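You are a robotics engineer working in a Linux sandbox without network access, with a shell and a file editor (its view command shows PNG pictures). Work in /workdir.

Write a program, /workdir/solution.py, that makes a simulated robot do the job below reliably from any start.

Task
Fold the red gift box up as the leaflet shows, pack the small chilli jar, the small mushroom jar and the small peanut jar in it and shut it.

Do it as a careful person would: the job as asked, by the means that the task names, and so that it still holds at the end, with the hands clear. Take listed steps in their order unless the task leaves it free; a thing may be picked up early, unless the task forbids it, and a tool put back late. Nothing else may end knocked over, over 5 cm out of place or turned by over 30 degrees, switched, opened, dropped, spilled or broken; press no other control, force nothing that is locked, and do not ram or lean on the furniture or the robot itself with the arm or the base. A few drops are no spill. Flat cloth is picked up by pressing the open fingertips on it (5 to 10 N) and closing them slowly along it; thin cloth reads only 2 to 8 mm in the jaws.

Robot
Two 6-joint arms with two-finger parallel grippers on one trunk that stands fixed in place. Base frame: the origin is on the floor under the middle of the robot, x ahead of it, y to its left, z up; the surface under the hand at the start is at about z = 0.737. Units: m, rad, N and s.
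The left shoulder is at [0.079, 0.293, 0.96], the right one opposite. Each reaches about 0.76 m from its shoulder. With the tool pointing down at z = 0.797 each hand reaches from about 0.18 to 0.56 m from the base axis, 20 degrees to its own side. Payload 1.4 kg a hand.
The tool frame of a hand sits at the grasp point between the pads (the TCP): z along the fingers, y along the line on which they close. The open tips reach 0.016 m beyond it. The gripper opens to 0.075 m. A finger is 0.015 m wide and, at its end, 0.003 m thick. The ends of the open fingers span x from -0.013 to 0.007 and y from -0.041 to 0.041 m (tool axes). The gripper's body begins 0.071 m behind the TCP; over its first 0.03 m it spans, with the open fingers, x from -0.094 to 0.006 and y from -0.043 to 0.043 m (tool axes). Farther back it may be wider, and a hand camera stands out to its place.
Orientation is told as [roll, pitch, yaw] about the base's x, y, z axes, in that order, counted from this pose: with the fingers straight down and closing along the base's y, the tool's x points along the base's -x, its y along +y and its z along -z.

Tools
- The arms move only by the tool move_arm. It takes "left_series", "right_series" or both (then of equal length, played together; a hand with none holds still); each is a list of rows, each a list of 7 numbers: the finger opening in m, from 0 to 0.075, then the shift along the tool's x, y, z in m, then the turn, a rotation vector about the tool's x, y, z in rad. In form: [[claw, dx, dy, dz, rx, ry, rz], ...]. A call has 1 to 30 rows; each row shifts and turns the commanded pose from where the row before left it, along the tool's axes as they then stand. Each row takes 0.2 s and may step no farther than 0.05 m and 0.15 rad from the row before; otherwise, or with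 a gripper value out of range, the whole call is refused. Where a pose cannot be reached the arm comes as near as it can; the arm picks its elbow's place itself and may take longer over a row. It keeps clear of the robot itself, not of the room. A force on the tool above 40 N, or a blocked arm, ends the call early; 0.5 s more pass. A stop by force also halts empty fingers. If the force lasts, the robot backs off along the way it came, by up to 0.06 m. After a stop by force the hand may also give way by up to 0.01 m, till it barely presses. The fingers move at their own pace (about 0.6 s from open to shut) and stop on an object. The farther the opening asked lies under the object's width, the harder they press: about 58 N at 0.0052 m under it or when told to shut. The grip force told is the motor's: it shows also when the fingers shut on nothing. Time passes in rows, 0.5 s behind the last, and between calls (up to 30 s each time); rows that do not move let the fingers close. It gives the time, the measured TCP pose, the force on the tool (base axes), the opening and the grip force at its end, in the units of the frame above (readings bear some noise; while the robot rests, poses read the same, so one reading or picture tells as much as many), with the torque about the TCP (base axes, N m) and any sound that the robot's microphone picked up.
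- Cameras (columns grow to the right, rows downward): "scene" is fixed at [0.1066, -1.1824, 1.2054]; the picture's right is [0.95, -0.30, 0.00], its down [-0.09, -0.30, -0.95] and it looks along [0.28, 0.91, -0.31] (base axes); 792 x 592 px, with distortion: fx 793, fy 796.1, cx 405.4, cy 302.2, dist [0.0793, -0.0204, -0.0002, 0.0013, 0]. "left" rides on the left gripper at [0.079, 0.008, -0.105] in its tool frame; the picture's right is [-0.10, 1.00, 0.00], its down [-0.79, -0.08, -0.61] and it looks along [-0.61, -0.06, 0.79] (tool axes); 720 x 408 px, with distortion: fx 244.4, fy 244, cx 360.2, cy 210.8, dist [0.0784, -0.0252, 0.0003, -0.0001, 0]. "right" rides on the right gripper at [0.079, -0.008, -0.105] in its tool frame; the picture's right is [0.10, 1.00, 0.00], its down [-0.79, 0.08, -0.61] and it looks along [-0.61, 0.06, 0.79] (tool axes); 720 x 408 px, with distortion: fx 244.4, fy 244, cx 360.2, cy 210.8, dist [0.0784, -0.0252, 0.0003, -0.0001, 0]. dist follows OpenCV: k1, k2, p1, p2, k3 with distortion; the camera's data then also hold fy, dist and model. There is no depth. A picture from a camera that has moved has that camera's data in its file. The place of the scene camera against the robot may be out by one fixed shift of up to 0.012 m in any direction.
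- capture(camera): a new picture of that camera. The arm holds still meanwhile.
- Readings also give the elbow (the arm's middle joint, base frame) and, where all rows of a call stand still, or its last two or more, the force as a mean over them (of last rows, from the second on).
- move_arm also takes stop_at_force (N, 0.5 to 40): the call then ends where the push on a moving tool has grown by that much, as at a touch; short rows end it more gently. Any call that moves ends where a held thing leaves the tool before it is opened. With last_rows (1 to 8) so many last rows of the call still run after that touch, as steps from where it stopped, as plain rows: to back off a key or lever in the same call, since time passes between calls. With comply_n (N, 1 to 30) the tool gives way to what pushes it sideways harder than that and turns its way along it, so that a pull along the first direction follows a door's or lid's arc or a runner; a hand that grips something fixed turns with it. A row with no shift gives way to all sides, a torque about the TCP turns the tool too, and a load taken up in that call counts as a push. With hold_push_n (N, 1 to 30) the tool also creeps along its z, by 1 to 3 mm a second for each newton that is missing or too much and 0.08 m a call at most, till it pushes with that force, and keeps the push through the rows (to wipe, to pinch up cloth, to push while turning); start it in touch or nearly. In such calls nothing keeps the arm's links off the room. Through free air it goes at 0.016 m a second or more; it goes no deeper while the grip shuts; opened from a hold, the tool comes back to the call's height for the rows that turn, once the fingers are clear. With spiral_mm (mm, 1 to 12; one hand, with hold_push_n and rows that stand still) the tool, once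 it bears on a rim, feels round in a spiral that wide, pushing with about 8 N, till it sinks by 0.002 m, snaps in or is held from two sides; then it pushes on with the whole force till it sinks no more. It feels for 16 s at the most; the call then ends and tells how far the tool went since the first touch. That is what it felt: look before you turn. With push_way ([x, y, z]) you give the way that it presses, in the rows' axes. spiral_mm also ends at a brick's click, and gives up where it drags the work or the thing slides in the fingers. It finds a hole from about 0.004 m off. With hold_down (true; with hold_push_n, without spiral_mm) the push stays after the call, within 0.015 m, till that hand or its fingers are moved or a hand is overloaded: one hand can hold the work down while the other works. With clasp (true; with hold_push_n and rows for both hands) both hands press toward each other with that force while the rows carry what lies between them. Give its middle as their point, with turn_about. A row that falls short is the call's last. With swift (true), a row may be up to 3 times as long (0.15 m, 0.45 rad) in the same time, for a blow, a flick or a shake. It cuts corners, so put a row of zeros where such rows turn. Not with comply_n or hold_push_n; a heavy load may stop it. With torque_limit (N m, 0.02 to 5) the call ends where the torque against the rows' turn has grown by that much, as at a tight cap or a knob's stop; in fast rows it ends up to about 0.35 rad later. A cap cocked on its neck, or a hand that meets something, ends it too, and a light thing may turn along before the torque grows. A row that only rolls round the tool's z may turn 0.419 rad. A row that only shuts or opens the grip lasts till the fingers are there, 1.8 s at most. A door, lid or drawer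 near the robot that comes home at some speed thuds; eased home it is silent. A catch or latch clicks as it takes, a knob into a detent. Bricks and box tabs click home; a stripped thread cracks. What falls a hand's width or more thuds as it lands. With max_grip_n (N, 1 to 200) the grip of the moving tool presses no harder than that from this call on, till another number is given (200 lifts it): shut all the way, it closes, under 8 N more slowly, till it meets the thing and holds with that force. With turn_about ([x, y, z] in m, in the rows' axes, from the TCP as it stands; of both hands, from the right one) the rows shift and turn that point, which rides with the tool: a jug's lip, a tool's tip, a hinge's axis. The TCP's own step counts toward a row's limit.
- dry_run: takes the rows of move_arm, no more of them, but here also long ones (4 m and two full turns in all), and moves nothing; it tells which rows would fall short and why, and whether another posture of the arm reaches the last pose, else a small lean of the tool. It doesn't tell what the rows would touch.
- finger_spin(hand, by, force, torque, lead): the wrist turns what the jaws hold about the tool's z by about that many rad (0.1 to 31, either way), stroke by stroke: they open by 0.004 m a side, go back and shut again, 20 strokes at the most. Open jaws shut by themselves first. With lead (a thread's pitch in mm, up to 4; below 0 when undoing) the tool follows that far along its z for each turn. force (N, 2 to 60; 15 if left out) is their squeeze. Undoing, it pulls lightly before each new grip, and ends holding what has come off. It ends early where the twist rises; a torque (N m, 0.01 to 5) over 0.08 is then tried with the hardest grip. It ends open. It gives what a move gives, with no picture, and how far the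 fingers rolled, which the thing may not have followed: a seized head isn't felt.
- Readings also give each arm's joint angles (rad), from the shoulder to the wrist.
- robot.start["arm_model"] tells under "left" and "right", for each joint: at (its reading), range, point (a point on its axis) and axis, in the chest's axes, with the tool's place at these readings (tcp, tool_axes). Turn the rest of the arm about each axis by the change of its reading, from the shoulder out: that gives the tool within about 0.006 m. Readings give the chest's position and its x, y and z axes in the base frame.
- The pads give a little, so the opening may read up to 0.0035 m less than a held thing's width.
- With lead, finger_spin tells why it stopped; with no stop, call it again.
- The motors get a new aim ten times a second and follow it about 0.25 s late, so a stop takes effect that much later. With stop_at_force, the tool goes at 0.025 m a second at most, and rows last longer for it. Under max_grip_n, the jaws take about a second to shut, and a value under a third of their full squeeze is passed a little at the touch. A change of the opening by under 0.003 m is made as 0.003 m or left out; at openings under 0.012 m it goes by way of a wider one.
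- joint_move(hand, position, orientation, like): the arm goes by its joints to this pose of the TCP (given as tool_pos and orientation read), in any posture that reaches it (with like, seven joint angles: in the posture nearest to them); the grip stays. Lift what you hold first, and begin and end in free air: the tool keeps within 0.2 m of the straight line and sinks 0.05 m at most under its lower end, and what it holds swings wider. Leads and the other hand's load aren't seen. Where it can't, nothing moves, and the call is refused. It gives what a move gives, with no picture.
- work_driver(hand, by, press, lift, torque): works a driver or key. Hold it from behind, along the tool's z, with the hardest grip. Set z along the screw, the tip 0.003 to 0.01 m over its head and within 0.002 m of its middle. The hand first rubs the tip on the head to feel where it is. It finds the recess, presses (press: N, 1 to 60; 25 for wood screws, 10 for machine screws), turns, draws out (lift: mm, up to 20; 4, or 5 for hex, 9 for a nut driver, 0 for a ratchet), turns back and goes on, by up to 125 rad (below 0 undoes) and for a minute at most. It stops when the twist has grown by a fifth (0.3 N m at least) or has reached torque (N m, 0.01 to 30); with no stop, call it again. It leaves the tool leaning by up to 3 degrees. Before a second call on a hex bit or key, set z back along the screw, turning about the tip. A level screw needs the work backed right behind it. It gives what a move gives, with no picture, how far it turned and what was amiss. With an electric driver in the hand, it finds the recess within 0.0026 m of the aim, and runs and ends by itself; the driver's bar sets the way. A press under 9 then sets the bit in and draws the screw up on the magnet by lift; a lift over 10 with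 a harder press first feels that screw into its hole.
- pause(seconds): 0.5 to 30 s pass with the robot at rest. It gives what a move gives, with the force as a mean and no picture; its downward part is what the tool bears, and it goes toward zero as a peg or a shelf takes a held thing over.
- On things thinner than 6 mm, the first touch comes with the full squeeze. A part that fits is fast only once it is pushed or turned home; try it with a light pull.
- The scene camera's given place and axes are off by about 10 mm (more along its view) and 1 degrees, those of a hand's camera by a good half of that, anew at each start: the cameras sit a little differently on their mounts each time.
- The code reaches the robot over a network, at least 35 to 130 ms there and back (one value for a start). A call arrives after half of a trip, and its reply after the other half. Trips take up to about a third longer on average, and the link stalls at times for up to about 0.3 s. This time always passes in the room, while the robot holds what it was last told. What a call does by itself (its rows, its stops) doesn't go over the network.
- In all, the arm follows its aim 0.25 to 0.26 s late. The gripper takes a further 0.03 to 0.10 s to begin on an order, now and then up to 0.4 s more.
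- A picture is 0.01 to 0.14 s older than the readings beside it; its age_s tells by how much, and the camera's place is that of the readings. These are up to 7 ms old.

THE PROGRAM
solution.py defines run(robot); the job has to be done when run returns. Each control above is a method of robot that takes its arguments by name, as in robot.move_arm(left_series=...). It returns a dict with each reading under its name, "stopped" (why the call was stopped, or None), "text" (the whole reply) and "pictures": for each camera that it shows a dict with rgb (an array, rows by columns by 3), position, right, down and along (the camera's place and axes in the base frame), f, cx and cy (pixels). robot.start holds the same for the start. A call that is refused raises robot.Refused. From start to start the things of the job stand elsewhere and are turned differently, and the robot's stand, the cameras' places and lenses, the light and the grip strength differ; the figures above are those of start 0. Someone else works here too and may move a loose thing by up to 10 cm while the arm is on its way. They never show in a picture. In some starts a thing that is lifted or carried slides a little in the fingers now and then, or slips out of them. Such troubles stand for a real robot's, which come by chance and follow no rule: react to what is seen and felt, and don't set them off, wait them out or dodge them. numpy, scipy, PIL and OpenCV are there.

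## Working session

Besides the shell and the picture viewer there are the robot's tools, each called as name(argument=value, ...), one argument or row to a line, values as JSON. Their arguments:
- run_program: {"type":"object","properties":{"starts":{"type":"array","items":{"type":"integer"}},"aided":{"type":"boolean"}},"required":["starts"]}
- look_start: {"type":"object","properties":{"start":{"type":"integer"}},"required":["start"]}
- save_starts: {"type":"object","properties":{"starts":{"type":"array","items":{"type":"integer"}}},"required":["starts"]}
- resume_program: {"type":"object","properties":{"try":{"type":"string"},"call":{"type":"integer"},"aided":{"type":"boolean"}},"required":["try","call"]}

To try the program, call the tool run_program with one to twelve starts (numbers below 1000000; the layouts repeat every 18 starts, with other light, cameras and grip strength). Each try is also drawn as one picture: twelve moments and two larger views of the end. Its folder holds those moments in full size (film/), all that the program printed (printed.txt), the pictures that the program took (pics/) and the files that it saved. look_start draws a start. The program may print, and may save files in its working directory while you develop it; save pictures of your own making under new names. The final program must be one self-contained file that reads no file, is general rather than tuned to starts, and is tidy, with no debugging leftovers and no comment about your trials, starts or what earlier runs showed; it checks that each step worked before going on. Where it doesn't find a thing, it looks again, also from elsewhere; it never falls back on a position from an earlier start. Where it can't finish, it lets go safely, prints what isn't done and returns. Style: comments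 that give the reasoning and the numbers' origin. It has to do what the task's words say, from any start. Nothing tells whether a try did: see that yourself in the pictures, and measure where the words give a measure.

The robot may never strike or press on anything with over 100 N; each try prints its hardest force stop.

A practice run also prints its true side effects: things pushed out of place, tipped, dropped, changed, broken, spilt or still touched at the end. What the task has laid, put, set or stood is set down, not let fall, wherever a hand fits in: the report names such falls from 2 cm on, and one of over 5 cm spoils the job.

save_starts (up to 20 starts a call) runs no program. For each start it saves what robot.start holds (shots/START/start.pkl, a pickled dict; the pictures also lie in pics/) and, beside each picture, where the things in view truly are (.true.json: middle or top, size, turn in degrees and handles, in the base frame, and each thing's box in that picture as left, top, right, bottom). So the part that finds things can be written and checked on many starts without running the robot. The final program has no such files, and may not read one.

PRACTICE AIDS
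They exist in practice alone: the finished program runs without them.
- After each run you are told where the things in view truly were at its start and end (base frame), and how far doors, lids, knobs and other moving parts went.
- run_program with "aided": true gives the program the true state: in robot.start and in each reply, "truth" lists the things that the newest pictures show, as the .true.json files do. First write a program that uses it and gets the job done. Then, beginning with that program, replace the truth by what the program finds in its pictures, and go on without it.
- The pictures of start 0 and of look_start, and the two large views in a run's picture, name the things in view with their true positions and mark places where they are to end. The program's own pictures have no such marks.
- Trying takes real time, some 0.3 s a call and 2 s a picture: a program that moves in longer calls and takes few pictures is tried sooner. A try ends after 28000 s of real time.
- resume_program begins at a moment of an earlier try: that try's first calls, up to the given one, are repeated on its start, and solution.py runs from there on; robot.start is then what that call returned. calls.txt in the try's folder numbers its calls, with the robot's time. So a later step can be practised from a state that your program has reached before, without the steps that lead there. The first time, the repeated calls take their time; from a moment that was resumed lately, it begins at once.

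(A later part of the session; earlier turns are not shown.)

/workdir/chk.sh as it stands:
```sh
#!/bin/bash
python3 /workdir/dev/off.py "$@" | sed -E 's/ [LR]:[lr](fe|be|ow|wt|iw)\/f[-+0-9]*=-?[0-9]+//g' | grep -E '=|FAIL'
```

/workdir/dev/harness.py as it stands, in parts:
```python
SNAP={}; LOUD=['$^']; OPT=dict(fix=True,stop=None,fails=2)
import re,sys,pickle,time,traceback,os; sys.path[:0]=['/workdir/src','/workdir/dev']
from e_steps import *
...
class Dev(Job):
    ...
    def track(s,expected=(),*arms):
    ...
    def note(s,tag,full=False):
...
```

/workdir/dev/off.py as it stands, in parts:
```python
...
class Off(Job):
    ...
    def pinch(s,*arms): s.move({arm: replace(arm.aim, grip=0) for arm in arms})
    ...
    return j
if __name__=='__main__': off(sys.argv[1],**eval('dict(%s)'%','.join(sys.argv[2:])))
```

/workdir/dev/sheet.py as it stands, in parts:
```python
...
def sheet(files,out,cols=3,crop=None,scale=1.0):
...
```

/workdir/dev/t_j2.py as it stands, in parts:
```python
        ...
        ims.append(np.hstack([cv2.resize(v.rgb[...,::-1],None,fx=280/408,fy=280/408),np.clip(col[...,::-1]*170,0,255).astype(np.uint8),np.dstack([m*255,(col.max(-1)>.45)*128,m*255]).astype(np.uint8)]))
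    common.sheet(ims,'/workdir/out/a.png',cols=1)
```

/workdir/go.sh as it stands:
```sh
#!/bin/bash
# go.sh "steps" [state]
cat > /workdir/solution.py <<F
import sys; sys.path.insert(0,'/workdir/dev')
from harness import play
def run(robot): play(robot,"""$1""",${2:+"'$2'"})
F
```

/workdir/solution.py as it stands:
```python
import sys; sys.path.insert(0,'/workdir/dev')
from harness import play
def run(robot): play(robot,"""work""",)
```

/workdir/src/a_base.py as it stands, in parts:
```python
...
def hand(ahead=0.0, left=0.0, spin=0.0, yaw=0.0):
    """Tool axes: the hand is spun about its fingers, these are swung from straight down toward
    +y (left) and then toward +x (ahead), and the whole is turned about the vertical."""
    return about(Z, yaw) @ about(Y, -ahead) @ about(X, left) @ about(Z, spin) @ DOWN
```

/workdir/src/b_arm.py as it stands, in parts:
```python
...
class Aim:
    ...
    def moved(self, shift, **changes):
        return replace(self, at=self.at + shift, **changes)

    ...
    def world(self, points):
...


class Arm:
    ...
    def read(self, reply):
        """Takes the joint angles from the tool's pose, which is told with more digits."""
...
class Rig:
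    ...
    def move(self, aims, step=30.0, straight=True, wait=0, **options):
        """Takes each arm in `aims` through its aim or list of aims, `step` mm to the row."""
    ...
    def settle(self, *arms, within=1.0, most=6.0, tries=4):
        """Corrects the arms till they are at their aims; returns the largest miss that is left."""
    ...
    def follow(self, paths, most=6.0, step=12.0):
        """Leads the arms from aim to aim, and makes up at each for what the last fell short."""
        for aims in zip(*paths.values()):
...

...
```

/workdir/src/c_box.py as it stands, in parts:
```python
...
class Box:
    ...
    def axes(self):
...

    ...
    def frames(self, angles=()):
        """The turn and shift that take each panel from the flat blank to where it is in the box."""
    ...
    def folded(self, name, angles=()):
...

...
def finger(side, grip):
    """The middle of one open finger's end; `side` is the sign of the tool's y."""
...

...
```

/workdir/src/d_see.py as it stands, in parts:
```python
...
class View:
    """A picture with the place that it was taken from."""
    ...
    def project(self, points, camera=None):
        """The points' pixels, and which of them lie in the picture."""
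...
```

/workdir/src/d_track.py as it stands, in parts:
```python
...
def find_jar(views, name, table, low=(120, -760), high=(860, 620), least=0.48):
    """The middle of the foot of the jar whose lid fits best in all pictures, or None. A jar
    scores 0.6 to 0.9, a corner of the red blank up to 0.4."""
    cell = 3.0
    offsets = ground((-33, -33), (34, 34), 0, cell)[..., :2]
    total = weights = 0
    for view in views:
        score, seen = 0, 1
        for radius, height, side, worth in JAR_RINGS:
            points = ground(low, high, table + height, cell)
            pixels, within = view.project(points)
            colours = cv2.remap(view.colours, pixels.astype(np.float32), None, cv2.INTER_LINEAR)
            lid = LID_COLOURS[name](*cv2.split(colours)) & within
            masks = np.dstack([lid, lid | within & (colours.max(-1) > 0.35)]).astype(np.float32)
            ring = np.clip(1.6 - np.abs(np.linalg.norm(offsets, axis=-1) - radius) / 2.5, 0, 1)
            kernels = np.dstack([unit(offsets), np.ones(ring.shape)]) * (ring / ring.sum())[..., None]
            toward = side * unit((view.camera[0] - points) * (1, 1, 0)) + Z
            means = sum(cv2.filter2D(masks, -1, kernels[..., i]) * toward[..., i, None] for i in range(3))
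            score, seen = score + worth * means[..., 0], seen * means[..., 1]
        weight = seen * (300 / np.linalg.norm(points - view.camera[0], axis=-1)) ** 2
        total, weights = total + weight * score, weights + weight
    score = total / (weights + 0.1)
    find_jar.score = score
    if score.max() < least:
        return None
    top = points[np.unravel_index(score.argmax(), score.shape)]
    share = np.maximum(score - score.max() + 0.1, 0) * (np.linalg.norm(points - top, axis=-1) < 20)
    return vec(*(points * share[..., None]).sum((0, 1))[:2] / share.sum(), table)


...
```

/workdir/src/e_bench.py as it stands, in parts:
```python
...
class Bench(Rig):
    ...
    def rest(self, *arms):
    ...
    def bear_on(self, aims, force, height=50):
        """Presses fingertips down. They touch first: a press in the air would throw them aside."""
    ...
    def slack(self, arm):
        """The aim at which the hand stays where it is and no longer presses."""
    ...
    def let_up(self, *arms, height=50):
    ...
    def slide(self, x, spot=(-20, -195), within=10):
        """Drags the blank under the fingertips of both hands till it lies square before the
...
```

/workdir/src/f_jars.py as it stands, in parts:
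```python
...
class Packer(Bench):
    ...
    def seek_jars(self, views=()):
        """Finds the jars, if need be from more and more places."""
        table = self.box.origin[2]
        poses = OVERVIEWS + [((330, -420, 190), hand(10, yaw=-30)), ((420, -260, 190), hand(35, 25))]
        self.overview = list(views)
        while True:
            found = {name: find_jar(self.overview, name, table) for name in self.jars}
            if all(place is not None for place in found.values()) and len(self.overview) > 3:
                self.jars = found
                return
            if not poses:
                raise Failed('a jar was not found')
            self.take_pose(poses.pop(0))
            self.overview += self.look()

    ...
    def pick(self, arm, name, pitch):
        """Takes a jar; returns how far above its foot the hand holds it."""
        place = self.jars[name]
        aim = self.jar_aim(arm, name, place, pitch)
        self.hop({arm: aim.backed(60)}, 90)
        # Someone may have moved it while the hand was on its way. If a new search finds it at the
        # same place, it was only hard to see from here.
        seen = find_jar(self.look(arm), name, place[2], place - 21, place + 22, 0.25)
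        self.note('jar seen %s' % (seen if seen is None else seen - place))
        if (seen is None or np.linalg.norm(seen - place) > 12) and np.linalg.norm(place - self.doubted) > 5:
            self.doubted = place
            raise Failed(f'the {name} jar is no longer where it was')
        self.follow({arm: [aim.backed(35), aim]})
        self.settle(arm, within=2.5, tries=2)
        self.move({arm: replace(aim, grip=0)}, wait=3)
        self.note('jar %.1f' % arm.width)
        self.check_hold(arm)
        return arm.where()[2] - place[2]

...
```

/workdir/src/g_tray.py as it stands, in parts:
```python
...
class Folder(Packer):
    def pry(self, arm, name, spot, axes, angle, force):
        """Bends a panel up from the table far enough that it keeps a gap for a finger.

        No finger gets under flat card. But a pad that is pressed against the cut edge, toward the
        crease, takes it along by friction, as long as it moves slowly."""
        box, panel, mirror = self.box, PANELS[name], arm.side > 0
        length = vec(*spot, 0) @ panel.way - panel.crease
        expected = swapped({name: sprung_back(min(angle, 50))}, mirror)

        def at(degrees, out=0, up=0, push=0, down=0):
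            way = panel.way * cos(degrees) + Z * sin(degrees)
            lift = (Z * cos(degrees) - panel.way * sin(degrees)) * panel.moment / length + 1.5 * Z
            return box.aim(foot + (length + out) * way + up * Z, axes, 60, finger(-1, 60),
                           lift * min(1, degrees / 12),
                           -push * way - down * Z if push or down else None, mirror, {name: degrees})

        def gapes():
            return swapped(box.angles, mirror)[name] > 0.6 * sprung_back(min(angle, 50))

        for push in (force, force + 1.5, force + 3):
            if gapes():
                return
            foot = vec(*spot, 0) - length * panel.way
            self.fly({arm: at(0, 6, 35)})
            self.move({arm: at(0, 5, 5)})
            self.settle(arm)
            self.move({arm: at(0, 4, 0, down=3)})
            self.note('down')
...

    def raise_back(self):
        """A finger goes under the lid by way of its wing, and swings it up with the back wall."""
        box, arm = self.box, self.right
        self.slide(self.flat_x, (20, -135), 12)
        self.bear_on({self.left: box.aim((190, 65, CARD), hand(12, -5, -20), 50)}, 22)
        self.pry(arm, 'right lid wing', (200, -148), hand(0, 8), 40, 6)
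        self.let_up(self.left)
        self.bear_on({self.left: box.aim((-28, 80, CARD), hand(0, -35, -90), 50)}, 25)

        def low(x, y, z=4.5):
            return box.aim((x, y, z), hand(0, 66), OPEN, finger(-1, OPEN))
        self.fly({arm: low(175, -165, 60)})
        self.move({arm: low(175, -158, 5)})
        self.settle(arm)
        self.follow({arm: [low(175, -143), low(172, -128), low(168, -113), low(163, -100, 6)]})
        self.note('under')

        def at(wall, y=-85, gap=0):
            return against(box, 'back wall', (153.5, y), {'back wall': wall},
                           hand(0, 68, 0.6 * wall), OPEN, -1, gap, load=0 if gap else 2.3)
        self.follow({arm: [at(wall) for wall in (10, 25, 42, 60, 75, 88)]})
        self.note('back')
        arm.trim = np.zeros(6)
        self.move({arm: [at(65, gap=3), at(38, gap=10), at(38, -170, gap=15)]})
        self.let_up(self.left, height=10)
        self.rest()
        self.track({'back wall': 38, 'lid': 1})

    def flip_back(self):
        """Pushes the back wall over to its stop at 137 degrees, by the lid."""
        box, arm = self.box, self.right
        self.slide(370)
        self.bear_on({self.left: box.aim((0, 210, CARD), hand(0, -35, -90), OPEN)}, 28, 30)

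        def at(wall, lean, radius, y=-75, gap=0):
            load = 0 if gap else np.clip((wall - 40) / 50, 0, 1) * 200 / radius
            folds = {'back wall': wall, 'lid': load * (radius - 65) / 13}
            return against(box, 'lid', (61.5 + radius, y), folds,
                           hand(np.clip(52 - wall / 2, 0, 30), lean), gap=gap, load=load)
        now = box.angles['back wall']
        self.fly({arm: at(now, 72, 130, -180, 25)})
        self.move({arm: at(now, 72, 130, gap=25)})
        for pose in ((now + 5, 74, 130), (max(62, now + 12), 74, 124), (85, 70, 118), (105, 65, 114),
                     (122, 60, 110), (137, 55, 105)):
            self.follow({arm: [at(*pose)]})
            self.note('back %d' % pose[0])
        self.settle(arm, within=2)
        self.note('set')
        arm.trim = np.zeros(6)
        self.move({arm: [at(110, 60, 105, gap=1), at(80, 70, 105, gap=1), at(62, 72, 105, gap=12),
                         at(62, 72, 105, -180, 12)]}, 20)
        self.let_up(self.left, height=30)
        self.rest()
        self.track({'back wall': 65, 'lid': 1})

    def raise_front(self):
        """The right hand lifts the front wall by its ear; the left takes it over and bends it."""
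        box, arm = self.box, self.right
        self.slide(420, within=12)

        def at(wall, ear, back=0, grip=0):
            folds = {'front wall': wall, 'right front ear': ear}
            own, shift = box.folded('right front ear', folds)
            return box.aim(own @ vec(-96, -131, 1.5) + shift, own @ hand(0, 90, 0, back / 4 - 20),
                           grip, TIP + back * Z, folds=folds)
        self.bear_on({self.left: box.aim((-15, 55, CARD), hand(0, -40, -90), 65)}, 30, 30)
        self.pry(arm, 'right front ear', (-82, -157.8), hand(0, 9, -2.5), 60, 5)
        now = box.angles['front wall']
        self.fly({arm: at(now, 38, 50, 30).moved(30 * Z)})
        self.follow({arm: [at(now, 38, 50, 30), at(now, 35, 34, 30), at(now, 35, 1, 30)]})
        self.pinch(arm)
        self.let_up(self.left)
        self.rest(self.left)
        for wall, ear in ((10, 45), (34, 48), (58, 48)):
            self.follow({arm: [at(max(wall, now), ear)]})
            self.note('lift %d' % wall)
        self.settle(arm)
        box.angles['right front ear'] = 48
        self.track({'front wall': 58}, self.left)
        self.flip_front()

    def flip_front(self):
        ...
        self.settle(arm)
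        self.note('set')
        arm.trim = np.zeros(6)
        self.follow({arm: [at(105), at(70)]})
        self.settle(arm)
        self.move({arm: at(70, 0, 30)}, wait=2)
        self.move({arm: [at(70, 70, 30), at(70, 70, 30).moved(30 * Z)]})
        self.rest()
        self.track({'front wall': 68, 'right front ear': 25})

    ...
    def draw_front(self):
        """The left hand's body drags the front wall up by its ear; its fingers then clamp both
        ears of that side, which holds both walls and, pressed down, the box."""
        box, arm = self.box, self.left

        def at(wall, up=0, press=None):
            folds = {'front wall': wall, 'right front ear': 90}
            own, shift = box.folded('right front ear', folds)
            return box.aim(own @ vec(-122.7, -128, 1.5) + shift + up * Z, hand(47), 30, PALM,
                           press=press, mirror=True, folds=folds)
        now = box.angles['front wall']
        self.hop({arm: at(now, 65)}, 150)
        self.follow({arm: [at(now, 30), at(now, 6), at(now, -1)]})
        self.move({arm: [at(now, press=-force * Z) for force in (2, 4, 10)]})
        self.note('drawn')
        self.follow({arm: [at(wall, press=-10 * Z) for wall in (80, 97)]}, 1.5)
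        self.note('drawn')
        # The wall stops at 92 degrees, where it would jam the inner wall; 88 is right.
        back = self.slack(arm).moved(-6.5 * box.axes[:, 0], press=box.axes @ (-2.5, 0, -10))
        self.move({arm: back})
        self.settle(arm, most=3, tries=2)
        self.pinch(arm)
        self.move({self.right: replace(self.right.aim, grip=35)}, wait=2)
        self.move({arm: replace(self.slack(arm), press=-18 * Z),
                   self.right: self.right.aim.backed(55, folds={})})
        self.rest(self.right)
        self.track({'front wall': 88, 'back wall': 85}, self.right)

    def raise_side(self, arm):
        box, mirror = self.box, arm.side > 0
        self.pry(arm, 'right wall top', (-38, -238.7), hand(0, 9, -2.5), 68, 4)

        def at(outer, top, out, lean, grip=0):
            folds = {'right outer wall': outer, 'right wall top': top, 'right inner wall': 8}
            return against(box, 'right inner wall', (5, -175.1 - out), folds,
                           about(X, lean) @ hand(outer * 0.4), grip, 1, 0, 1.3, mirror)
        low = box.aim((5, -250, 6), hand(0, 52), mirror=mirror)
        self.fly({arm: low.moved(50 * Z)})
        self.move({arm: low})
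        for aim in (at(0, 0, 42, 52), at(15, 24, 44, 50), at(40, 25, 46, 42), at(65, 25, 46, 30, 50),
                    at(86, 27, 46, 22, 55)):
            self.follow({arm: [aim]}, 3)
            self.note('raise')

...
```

```bash
cd /workdir; grep -h "jar" runs/079_start0/log.txt runs/079_start5/log.txt | cut -c1-130; echo; cut -c1-150 runs/079_start12/log.txt
```

```text
jars c(379,212)e(1,1) m(303,329)e(3,3) p(553,-417)e(-2,-1)
15 == move the jars aside t=25/11
18 jar seen [4.2 0.8 0. ] Le(-0,-0,-0)F(-0,0,0)
21 jar 44.4 Le(0,-1,-0)F(1,0,-2)
26 jar down Le(1,1,1)F(1,-0,-4)
29 == move the jars aside t=53/39
33 jar seen [-10.5  13.9   0. ] Le(-1,-0,2)F(1,-1,-2)
33 fail the chilli jar is no longer where it was clear_table:112 park:102 pick:64 Le(-1,-0,2)F(1,-1,-2) Re(-4,-9,-1)F(-1,0,1)
AttributeError("'float' object has no attribute 'max'") [('work', 192), ('recover', 112), ('recover', 178), ('seek_jars', 54), ('s
jars c(350,151)e(1,0) m(400,258)e(2,2) p(377,-413)e(0,-0)
15 == move the jars aside t=28/11
18 jar seen [-4.   3.2  0. ] Le(2,-1,1)F(-0,-0,-1)
21 jar 45.0 Le(0,-0,-0)F(0,1,1)
26 jar down Le(2,1,2)F(1,-0,-6)
29 == move the jars aside t=54/38
33 jar seen [-10.5  17.6   0. ] Le(0,-1,1)F(0,0,-1)
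33 fail the mushroom jar is no longer where it was clear_table:112 park:102 pick:64 Le(0,-1,1)F(0,0,-1) Re(8,10,8)F(-1,0,1)
AttributeError("'float' object has no attribute 'max'") [('work', 192), ('recover', 112), ('recover', 178), ('seek_jars', 54), ('s

15 survey 10 1.8 Le(-1,-3,4)F(0,-0,-0) Re(-4,-11,-0)F(0,0,-0)
gauge [-8.9 -2.2  2. ] -0.6
jars c(493,299)e(0,2) m(659,226)e(4,1) p(434,-360)e(0,-1)
15 == move the jars aside t=29/12
18 jar seen [-4.1  4.9  0. ] Re(0,2,2)F(1,-0,-2)
21 jar 45.0 Re(1,-0,1)F(1,-0,-2)
26 jar down Re(1,-1,0)F(0,-0,-4)
29 == move the jars aside t=55/39
32 jar seen [-4.7  5.9  0. ] Le(0,0,2)F(0,-0,-1)
35 jar 44.7 Le(0,0,0)F(1,-0,-1)
40 jar down Le(1,-0,0)F(1,0,-3)
43 == lay the blank straight t=75/57
47 track (399,3,-4) e(-1.6,1.1,0.0) 0.2s
55 slid Le(-1,0,2)F(-3,0,-8) Re(2,1,1)F(-4,-0,-9) box(15,-0,0,-1,0)
59 track (314,-2,-1) e(-1.6,-1.8,-0.1) 0.2s
62 track (316,0,-1) e(0.8,0.8,-0.0) 0.2s
69 slid Le(-0,-1,1)F(-3,1,-8) Re(2,2,0)F(-3,1,-8) box(4,2,0,-0,0)
73 track (302,0,0) e(-1.6,-1.4,0.1) 0.2s
88 survey 10 2.1 Le(1,-1,-0)F(-0,0,-0) Re(0,1,-2)F(0,-1,1) box(-1,-0,1,-0,0)
gauge [-8.2 -0.9  1.1] -0.6
88 == raise the back wall t=143/102
98 down Le(0,-2,2)F(0,0,-23) Re(-1,0,1)F(-0,0,-4)
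99 push Re(-1,-0,1)F(0,6,-3)
100 pry 7 Re(1,-0,-1)F(-0,6,1) rlw=5
101 pry 18 Re(0,-1,-1)F(0,6,3) rlw=16
102 pry 40 Re(2,40,2)F(-0,0,-0) rlw=9
106 track (303,3,0) e(-2.3,0.6,0.0) rlw=8/9 0.2s
112 down Re(0,-1,1)F(0,0,-3) box(2,-0,0,-0,0)
113 push Re(0,0,2)F(-0,7,-5)
114 pry 7 Re(-1,1,2)F(0,7,1) rlw=20
115 pry 18 Re(0,5,4)F(0,7,1) rlw=33
116 pry 40 Re(2,31,-2)F(0,2,2) rlw=74
120 track (303,3,0) e(-2.3,0.6,0.0) rlw=34/36 0.2s
131 under Le(-3,0,1)F(0,-0,-25) Re(2,-1,-0)F(-0,0,-0) rlw=36
137 back Re(-4,-3,-4)F(-2,8,-2) bw=92 l=4
142 track (303,3,1) e(-2.5,0.3,0.2) bw=36 l=1 rlw=36/36 0.4s
142 == crease the back wall t=250/177 bw=36 l=4 rlw=36
153 slid Le(4,0,1)F(1,-1,-8) Re(-0,-3,0)F(4,3,-8) box(-5,-1,0,-0,0)
157 track (363,-3,-0) e(-2.1,-2.5,-0.2) bw=34 l=-2 rlw=39/36 0.3s
163 back 39 Le(1,0,2)F(0,-0,-29) Re(1,-3,-6)F(0,1,1) bw=39 l=-0 box(2,2,0,0,0)
164 back 62 Re(1,-1,2)F(-1,1,0) bw=63 l=1
165 back 85 Re(-1,-2,1)F(-1,3,-0) bw=88 l=4
166 back 105 Re(0,1,-1)F(-1,1,-0) bw=107
167 back 122 Re(-2,1,-0)F(-1,1,-1) bw=124
168 back 137 Re(0,2,4)F(-1,2,-3) bw=135 l=7
170 set lbe=-3 rbe=-3
175 track (364,1,-0) e(-1.1,2.2,-0.2) bw=70 rlw=36/36 0.4s
175 == fold the front wall t=319/221 bw=137 l=7 lbe=-1 rbe=-1 box(1,-2,0,0,0)
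182 slid Le(1,2,0)F(3,0,-8) Re(-1,-3,0)F(4,0,-8) box(-8,-1,0,1,0)
186 track (412,-2,1) e(0.2,-1.2,0.2) bw=66 rlw=35/36 0.3s
193 down Le(-3,0,1)F(-0,1,-29) Re(-0,-1,0)F(0,0,-3) bw=66 l=0 box(-0,1,0,-0,0)
194 push Re(1,-1,0)F(0,5,-3)
195 pry 7 Re(0,-0,-3)F(-0,5,2) rfe=4
196 pry 18 Re(0,-1,-2)F(-0,5,2) rfe=16
197 pry 60 Re(-0,-3,-1)F(-0,4,-1) rfe=58
201 track (411,-1,0) e(-0.8,0.2,-0.2) bw=66/66 rfe=26/26 rlw=35 0.2s
206 pinch 2.1 Re(0,1,0)F(-0,0,-1) rfe=35 box(1,-0,0,0,0)
209 lift 10 Le(-2,-0,-2)F(0,0,1) Re(2,1,4)F(0,2,-3) fw=8 rfe=44 box(2,2,0,1,2)
210 lift 34 Re(6,3,5)F(-1,0,-1) fw=29 rfe=47 box(6,5,0,1,3)
211 lift 58 Re(1,2,3)F(-1,0,-1) fw=56 box(-2,5,0,2,1)
217 track (406,1,2) e(-0.1,-1.4,0.7) fw=60/58 bw=66/65 rfe=48/46 rlw=35/36 0.3s
222 pinch 2.6 Le(-0,-0,-1)F(0,-0,-1) fw=59 lfe=-2 box(-1,0,0,-1,0)
224 alone Re(-8,-7,-7)F(-0,-0,0) rfe=27
227 front 80 Le(20,-4,8)F(-3,2,1) Re(1,0,-2)F(-0,-0,1) fw=69 box(23,-5,0,-0,4)
228 front 100 Le(0,-3,3)F(-2,3,2) fw=98 box(1,-3,0,0,2)
229 front 120 Le(-5,-3,6)F(-1,2,0) fw=118 low=2 rfe=17 box(-3,-4,0,1,3)
230 front 137 Le(-4,-2,8)F(-1,2,-0) fw=134 box(-3,-2,0,1,4)
234 set fw=137 lfe=-4 box(-1,0,0,0,0)
242 track (361,1,0) e(-1.1,-0.8,0.3) fw=72 bw=64 rfe=7/8 rlw=37/36 0.4s
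242 == fold the right ears in t=522/322 fw=70 bw=64 l=0 lfe=-2 rfe=8 box(1,1,0,-0,0)
251 ear 30 Le(-3,-1,0)F(0,1,-27) Re(6,2,1)F(1,-0,1) fw=80 low=0 rfe=38
252 ear 60 Re(-2,-1,-0)F(1,2,-1) rfe=56
253 ear 90 Re(-2,-1,-0)F(-0,3,-2) fw=78 rfe=89
254 ear 120 Re(-3,1,-2)F(-0,1,-1) fw=71 rfe=120
255 ear 150 Re(-3,-2,-2)F(-1,1,-1) fw=66 rfe=151
256 ear 176 Re(1,-1,0)F(-1,1,-1) fw=64 rfe=172
262 ear 30 Re(-3,2,1)F(-1,0,0) rfe=89 rbe=32
263 ear 60 Re(3,-2,-2)F(-0,2,-0) rbe=52
264 ear 90 Re(0,-1,0)F(1,3,-1) rbe=86
265 ear 120 Re(1,1,2)F(2,2,-2) bw=61 rbe=119
266 ear 150 Re(2,-2,3)F(2,2,-2) bw=55 rbe=147
267 ear 176 Re(3,-2,2)F(3,2,-4) bw=50 rbe=172
273 track (360,0,1) e(-2.8,-0.7,0.5) fw=67 bw=50 rfe=93/88! rbe=93/88! rlw=37/36 0.5s
273 == fold the left ears in t=592/369 fw=64 bw=50 rfe=88 rbe=88 box(3,1,0,-0,0)
282 ear 30 Le(0,-3,2)F(1,1,2) Re(-1,1,0)F(0,0,-29) fw=92 lfe=15 row=2 box(3,1,0,-0,2)
283 ear 60 Le(-6,4,-2)F(1,-2,-0) lfe=38
284 ear 90 Le(2,-3,2)F(1,-1,1) fw=77 lfe=96 row=-0 box(3,1,0,-0,0)
285 ear 120 Le(0,-0,-1)F(-1,-0,1) fw=70 lfe=123
286 ear 150 Le(-3,2,-2)F(-0,-1,-0) fw=65 lfe=157
287 ear 176 Le(4,1,1)F(-1,-1,-1) fw=62 lfe=172
293 ear 30 Le(-1,-4,4)F(-1,1,1) lfe=89 lbe=26 row=2 box(3,1,1,-0,2)
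294 ear 60 Le(3,1,-2)F(-1,-0,1) lbe=49
295 ear 90 Le(-1,1,-1)F(-0,-0,1) lbe=87 row=-0 box(3,1,0,-0,0)
296 ear 120 Le(-1,-0,-1)F(1,-1,-0) bw=59 lbe=121
297 ear 150 Le(3,2,2)F(0,-0,-0) bw=54 lbe=155
298 ear 176 Le(5,3,2)F(1,-1,-2) bw=39 lbe=172
304 track (361,0,0) e(-1.8,-1.0,-0.0) fw=63 bw=50 lfe=83/89! lbe=95/89! rfe=92/88 rbe=89/88 rlw=36/36 0.5s
304 == fold the right wall t=660/421 fw=62 bw=39 lfe=89 lbe=89
313 pinch 2.1 Re(-1,-0,-0)F(0,0,0) bw=49 rlw=33
318 drawn Re(-0,-1,0)F(-1,0,2) bw=84
320 track (364,0,-0) e(-1.2,-2.3,0.2) fw=63/62 bw=84/84 lfe=81 lbe=87 rfe=80/88! rbe=92/89 rlw=26/33! 0.3s
326 drawn Le(1,-2,1)F(2,-0,-14) box(1,2,0,-0,1)
328 drawn Le(-2,-1,4)F(4,-1,-16)
332 pinch 2.1 Le(-4,1,1)F(-3,1,-10) rbe=90 box(-5,1,0,2,0)
337 track (362,2,0) e(3.5,0.8,-1.1) fw=77/92! bw=87/84 lfe=82/89! lbe=98/88! rfe=80 rbe=87/88 rlw=23/27 0.4s
344 down Le(-1,0,-0)F(-2,1,-15) Re(-0,-1,3)F(0,0,-3) fw=92 rbe=88 rlw=27 box(-4,-1,0,1,0)
345 push Re(1,-8,0)F(-0,6,-2)
346 pry 7 Re(0,-0,-1)F(0,4,3) row=2
347 pry 18 Re(-0,-1,-0)F(0,5,2) row=5 rwt=5 riw=4
348 pry 68 Re(-8,6,-4)F(1,1,1) row=1 rwt=-1 riw=-1 box(-2,1,0,2,0)
352 track (360,2,2) e(0.5,-0.2,-0.4) fw=91/92 bw=84/84 lfe=89/89 lbe=98/88! rfe=78 rbe=86/88 rwt=2 rlw=36/36 0.3s
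356 down Re(0,-1,0)F(-0,0,-3) l=-1 rlw=36 box(-1,-0,0,0,0)
357 push Re(-0,-6,1)F(0,7,-3)
358 pry 7 Re(0,-0,-1)F(0,6,3) rwt=1 riw=1
359 pry 18 Re(0,-1,-0)F(0,6,2) row=4 rwt=6 riw=5
360 pry 68 Re(-1,-7,-3)F(0,5,-1) row=-0 rwt=43 riw=18
364 track (359,2,2) e(-0.1,0.5,-0.3) fw=91/92 bw=84/84 lfe=90/89 lbe=105/88! rfe=78 rbe=85 rwt=24 riw=0/5! rlw=36/36 0.3s
367 raise Re(-1,1,3)F(0,1,-0) rwt=18 riw=6
368 raise Re(0,3,-3)F(-0,-1,1) row=12 rwt=27 riw=10
369 raise Re(0,-3,-0)F(0,1,-0) row=33 rwt=31
370 raise Re(1,-9,-4)F(1,4,-2) row=51 rwt=37 riw=13 rlw=42
371 raise Re(3,-3,0)F(-0,3,-1) row=76 rlw=119 box(2,1,0,1,0)
372 roll 55.4 55.4 Re(-0,5,2)F(-0,1,-2) rbe=90 row=90 rwt=53 riw=17 rlw=144
373 roll 58.0 58.2 Re(6,5,25)F(8,9,-16) lfe=86 rfe=90 rwt=58 rlw=78 box(5,3,0,3,0)
374 roll 49.7 49.1 Re(12,5,35)F(16,11,-30) rwt=66 riw=21 box(7,4,0,4,0)
375 roll 41.7 42.4 Re(15,9,37)F(12,4,-24) lbe=87 rfe=100 rbe=93 rwt=61 riw=43
376 roll 39.0 39.8 Re(15,15,38)F(11,1,-22) rfe=98 riw=53
377 roll 19.5 Re(16,12,46)F(17,2,-31) rfe=90 rbe=90 rwt=64 riw=61
378 seat shut 9.6 Re(30,13,40)F(9,6,-24) lfe=84 rwt=67 riw=63 box(12,5,0,7,0)
379 seat 9.1 Re(26,15,40)F(15,7,-39) riw=66
    ## 380 move_arm 519.5 stopped in row 3 (right hand): the force on the tool passed its limit at 40 N (the readings are from after the
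380 fail a move ended early: stopped in row 3 (right hand): the force on the tool passed its limit at 40 N (the readings are from after the stop); the
389 track (364,2,7) e(-8.3,1.3,-2.2) FIX fw=120 bw=63 l=0 lfe=0/78! lbe=96/85! rfe=59/88! rbe=24 row=77/39! rwt=27/29 riw=5/26! rlw=100/76! 1.5s
AttributeError("'float' object has no attribute 'max'") [('work', 192), ('recover', 112), ('recover', 178), ('seek_jars', 54), ('seek_jars', 30), ('fi
389 fail Le(-1,-0,-3)F(0,1,2) Re(-1,-0,-1)F(0,-0,1) lfe=78 rbe=88 row=39 rwt=29 riw=26 box(0,0,0,0,0)
```

```bash
cd /workdir
cat > dev/t_trk.py <<'E'
import sys,glob; sys.path.insert(0,'/workdir/dev')
from harness import *
def load(f):
    d=pickle.load(open(f,'rb')); run=f.rsplit('/',1)[0]; d['all']=[]
    for n in d['n']:
        c=pickle.load(open(glob.glob(f'{run}/c{n:03d}_*')[0],'rb')); v=View(c['pic'],c['arm']); d['all'].append(v)
    d['views']=[v for v in d['all'] if v.arm.name in d['arms']]; d['name']=f.split('/')[-2].replace('_start','_')+'/'+f.split('/')[-1][1:-4]
    return d
def overlay(v,box,col=(255,255,0),im=None,z=1):
    im=cv2.resize(v.rgb[...,::-1],None,fx=z,fy=z,interpolation=cv2.INTER_CUBIC) if im is None else im
    for (A,sh),shape in zip(box.frames().values(),SHAPES):
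        c=np.vstack([shape,shape[:1]]); e=np.vstack([np.linspace(a,b,8) for a,b in zip(c[:-1],c[1:])]); p,w=v.project(box.world(np.c_[e,np.full(len(e),1.5)]@A.T+sh))
        if w.sum()>1: cv2.polylines(im,[np.round(((p[w]+.5)*z-.5)*16).astype(np.int32)],False,col,1,cv2.LINE_AA,4)
    return im
def files(*pats): return sorted(sum([glob.glob('/workdir/runs/%s*/t%s.pkl'%tuple((p+'/*').split('/')[:2])) for p in pats],[]))
if __name__=='__main__':
    ims=[]
    for f in files(*sys.argv[2:]):
        d=load(f); ims+=[overlay(v,d[sys.argv[1]]) if sys.argv[1]!='raw' else v.rgb[...,::-1] for v in d['views']]
    common.sheet(ims,'/workdir/out/a.png',cols=2)
E
python3 dev/t_trk.py got 079_start12/073 079_start12/304 079_start12/320 079_start12/337 079_start12/389
```

```text
(no output)
```

View /workdir/out/a.png

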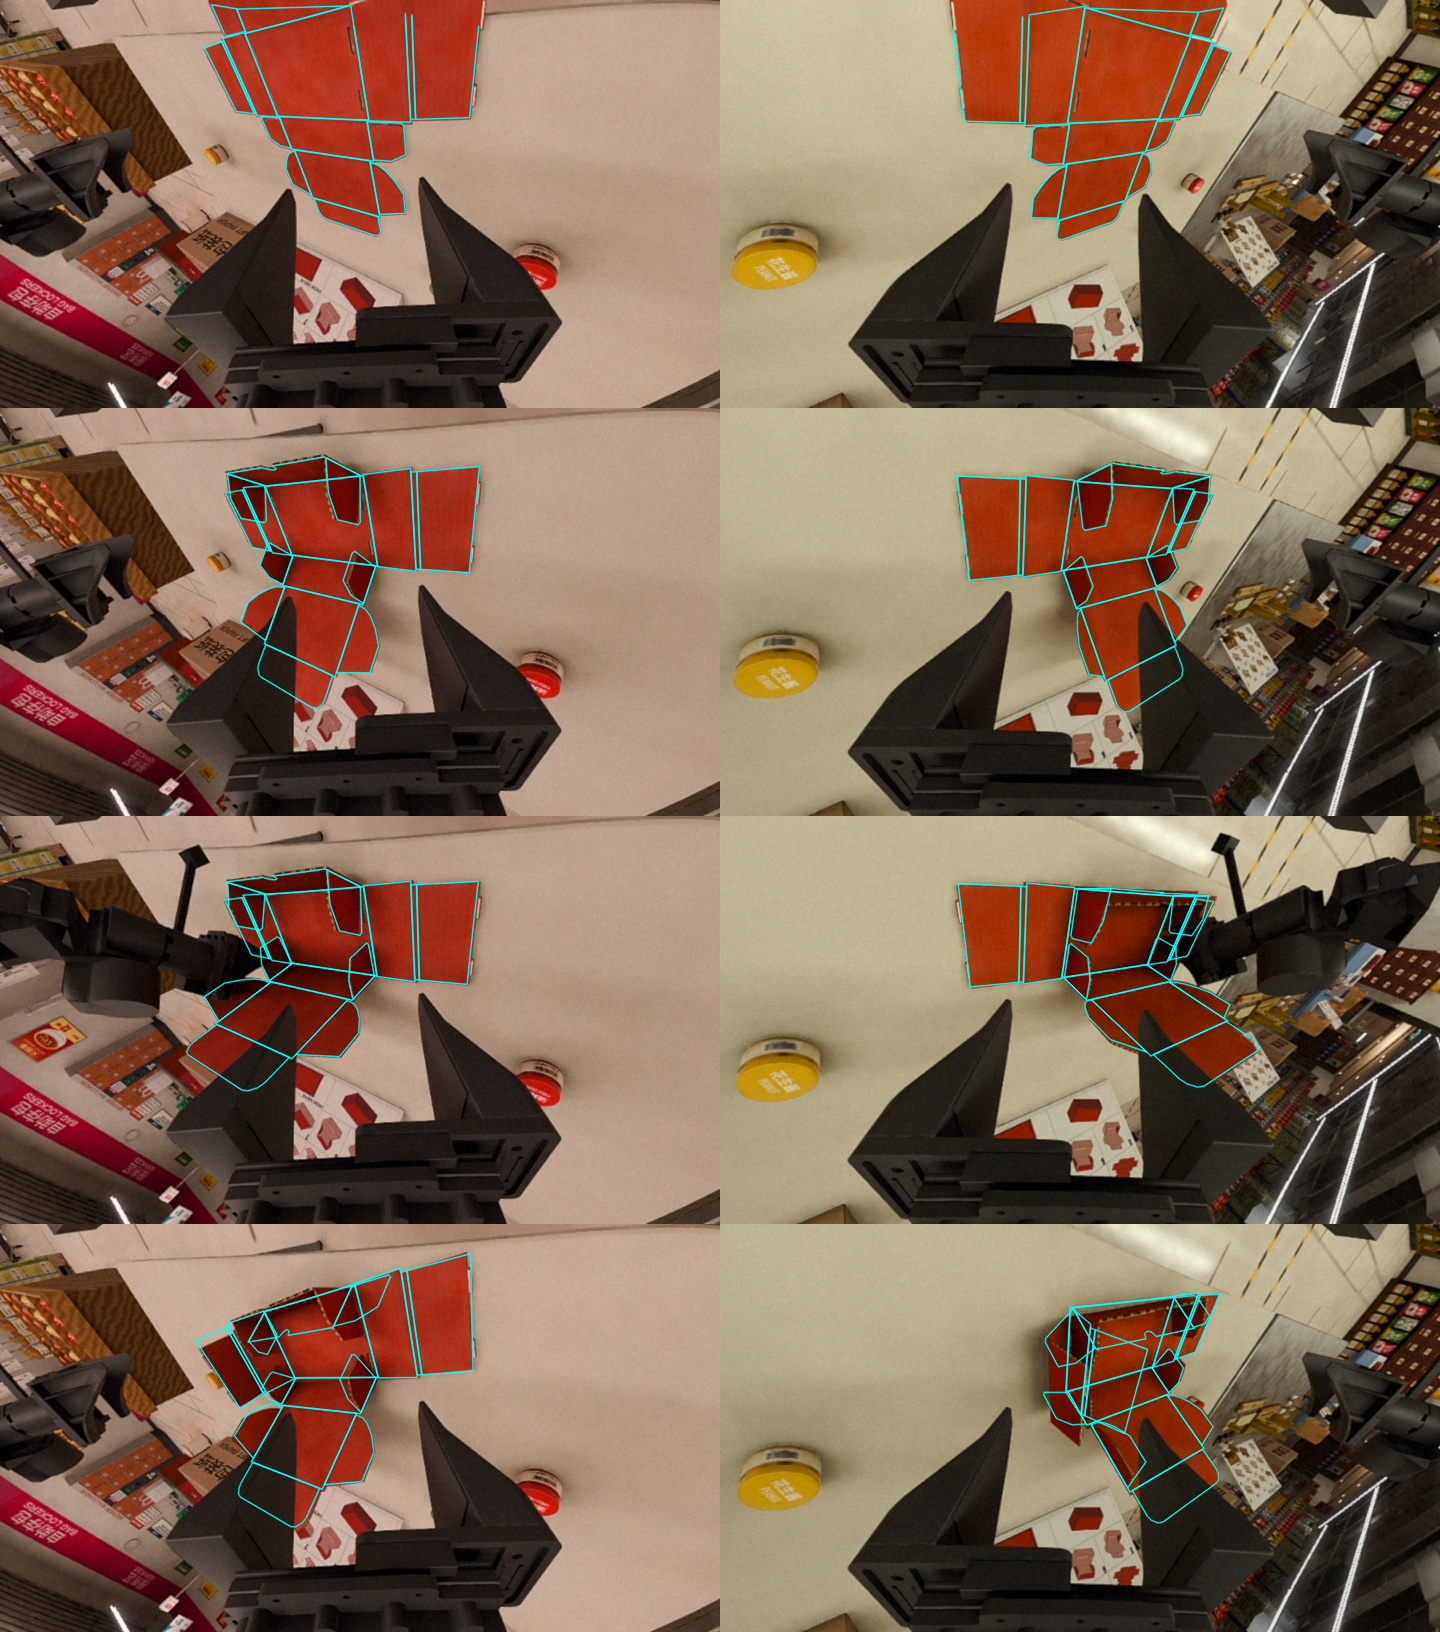

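```bash
cd /workdir && python3 - <<'E'
p='src/g_tray.py'; s=open(p).read()
a=s.index('    def raise_back'); b=s.index('    def flip_back')
s=s[:a]+'''    def lift_by_ear(self, end, stages):
        """The right hand pries up an ear, pinches it and swings its wall up by it through the
        `stages`, pairs of the wall's and the ear's angles. The table takes the reaction."""
        box, arm, way = self.box, self.right, 1 if end == 'back' else -1
        wall, ear = end + ' wall', f'right {end} ear'

        def at(*angles, back=0, grip=0):
            folds = dict(zip((wall, ear), angles))
            own, shift = box.folded(ear, folds)
            return box.aim(own @ vec(96 * way, -131, 1.5) + shift,
                           own @ hand(0, 90, 0, way * (20 - back / 4)), grip, TIP + back * Z, folds=folds)
        if box.angles[ear] < 15 and box.angles[wall] < 10:
            self.bear_on({self.left: box.aim((25 * way, 55, CARD), hand(0, -40, -90), 65)}, 30, 30)
            self.pry(arm, ear, (82 * way, -157.8), 60)
        now = box.angles[wall], max(box.angles[ear], 36)
        clear = at(now[0], now[1] + 3, back=50, grip=30)
        self.fly({arm: clear.moved(30 * Z)})
        self.follow({arm: [clear, at(*now, back=34, grip=30), at(*now, back=1, grip=30)]})
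        self.pinch(arm)
        if self.left.aim.press is not None:
            self.let_up(self.left)
        self.rest(self.left)
        for angles in stages:
            self.follow({arm: [at(max(angles[0], now[0]), angles[1])]})
            self.note('lift %d' % angles[0])
        self.settle(arm)
        self.note('lifted')
        return at

    def raise_back(self):
        arm = self.right
        self.slide(self.flat_x, (20, -135), 20)
        at = self.lift_by_ear('back', ((10, 45), (34, 50), (55, 52), (74, 52)))
        arm.trim = np.zeros(6)
        self.move({arm: at(30, 32)}, 12)
        self.move({arm: at(30, 32, grip=30)}, wait=2)
        self.move({arm: at(30, 32, back=60, grip=30)})
        self.rest()
        self.track({'back wall': 26, 'right back ear': 25})

'''+s[b:]
a=s.index("        box, arm = self.box, self.right\n        self.slide(420"); b=s.index("        box.angles['right front ear'] = 48")
s=s[:a]+'''        self.slide(420, within=12)
        self.lift_by_ear('front', ((10, 45), (34, 48), (58, 48)))
'''+s[b:].replace("        box.angles['right front ear'] = 48","        self.box.angles['right front ear'] = 48",1)
s=s.replace("def pry(self, arm, name, spot, axes, angle, force):","def pry(self, arm, name, spot, angle):")
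s=s.replace("+ up * Z, axes, 60, finger(-1, 60),","+ up * Z, hand(0, 9, -2.5), 60, finger(-1, 60),")
s=s.replace("for push in (force, force + 1.5, force + 3):","for push in (5, 6, 7.5):")
s=s.replace("(-38, -238.7), hand(0, 9, -2.5), 68, 4)","(-38, -238.7), 68)")
s=s.replace("self.track({'back wall': 65, 'lid': 1})","self.track({'back wall': 65, 'right back ear': 8})")
s=s.replace("self.track({'front wall': 68, 'right front ear': 25})","self.track({'front wall': 70, 'right front ear': 8})")
open(p,'w').write(s)
E
./chk.sh "raise_back flip_back" X=272 far=12 | cut -c1-160; echo; ./chk.sh "raise_back" X=315 far=12 | cut -c1-160
```

```text
lift_by_ear:67  L:bw/f+-1=0
lift_by_ear:67  L:bw/f+3=-1
pry:37 {'rbe': 0} R:bw/f+-13=12
flip_back:107 {'bw': 26, 'l': 0} R:table/cam=-1
flip_back:108 {'bw': 26, 'l': 0} R:rlw/f61=-12 R:l/f25=9
flip_back:111 {'bw': 31, 'l': 0} R:l/f19=-5 R:rlw/f67=-11
flip_back:111 {'bw': 62, 'l': 3} R:rlw/f67=-13
flip_back:111 {'bw': 105, 'l': 7} R:rlw/f74=-2
flip_back:111 {'bw': 122, 'l': 6} R:rlw/f15=1
flip_back:111 {'bw': 137, 'l': 6} R:rlw/f14=3
flip_back:116 {'bw': 62, 'l': 0} R:l/f21=-3 R:rlw/f68=-12

lift_by_ear:67  L:bw/f+-1=0
lift_by_ear:67  L:bw/f+3=-1
pry:37 {'rbe': 0} R:bw/f+-13=12
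```

```bash
cd /workdir && python3 - <<'E'
p='src/g_tray.py'; s=open(p).read()
s=s.replace("self.fly({arm: at(now, 72, 130, -180, 25)})\n        self.move({arm: at(now, 72, 130, gap=25)})","self.fly({arm: at(now, 69, 132, -180, 16)})\n        self.follow({arm: [at(now, 69, 132, y, 16) for y in (-160, -110)]})")
s=s.replace("vec(-122.7, -128, 1.5) + shift + up * Z, hand(47)","vec(-123.2, -120, 1.5) + shift + up * Z, hand(50)")
s=s.replace("""        back = self.slack(arm).moved(-6.5 * box.axes[:, 0], press=box.axes @ (-2.5, 0, -10))
        self.move({arm: back})
        self.settle(arm, most=3, tries=2)
""","""        stop = replace(self.slack(arm), press=-6 * Z)
        self.move({arm: stop})
        self.note('eased')
        self.follow({arm: [stop.moved(-back * box.axes[:, 0]) for back in (3.5, 7)]}, 2.5)
        self.settle(arm, most=2.5, tries=2)
        self.note('backed')
""")
open(p,'w').write(s)
p='src/d_track.py'; s=open(p).read()
s=s.replace("    total = weights = 0\n","    low, high, total, weights = np.subtract(low, 33), np.add(high, 33), 0, 0\n")
s=s.replace("    score = total / (weights + 0.1)\n","    score, points = (total / (weights + 0.1))[11:-11, 11:-11], points[11:-11, 11:-11]\n")
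open(p,'w').write(s)
p='src/f_jars.py'; s=open(p).read()
s=s.replace('''            found = {name: find_jar(self.overview, name, table) for name in self.jars}
            if all(place is not None for place in found.values()) and len(self.overview) > 3:
                self.jars = found
                return
''','''            if len(self.overview) > 3:
                found = {name: find_jar(self.overview, name, table) for name in self.jars}
                if all(place is not None for place in found.values()):
                    self.jars = found
                    return
''')
open(p,'w').write(s)
E
./chk.sh "_draw_back draw_front" X=360 fw=62 bw=48 fe=89 be=89 far=6 | cut -c1-160; cd dev; python3 t_j3.py 079
```

```text
draw_front:226 {'fw': 62, 'lfe': 90} L:lfe/rail=4
draw_front:226 {'fw': 62, 'lfe': 90} L:lfe/rail=-2
draw_front:227 {'fw': 62, 'lfe': 90} L:lfe/rail=-1
draw_front:229 {'fw': 80, 'lfe': 90} L:lfe/rail=-2
draw_front:229 {'fw': 97, 'lfe': 90} L:lfe/rail=-1
draw_front:235 {'fw': 97, 'lfe': 90} L:fw/rail=5
draw_front:235 {'fw': 97, 'lfe': 90} L:fw/rail=2 L:lfe/rail=-2
/079_start0 c 0.89/0.39(1,1) m 0.76/0.05(3,3) p 0.77/0.36(-2,-1) | c 0.81/0.34(1,1) m 0.81/0.00(3,3) p 0.78/0.37(-3,-1) | m 0.65(8,-4) c 0.23()
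079_start12 c 0.87/0.36(0,2) m 0.58/0.00(4,1) p 0.74/0.28(0,-1) | c 0.87/0.32(-0,2) m 0.58/0.00(4,1) p 0.81/0.26(0,-1) | p 0.65(2,-1) c 0.78(-1,2)
/079_start5 c 0.82/0.36(1,0) m 0.75/0.00(2,2) p 0.76/0.31(0,-0) | c 0.78/0.33(1,0) m 0.73/0.00(2,1) p 0.78/0.31(0,-0) | c 0.53(-2,1) m 0.41(2,1)
```

```bash
cd /workdir && sed -i 's/place + 22, 0.25)/place + 22, 0.2)/' src/f_jars.py && ./go.sh "opt(fails=1) work"
```

```text
(no output)
```

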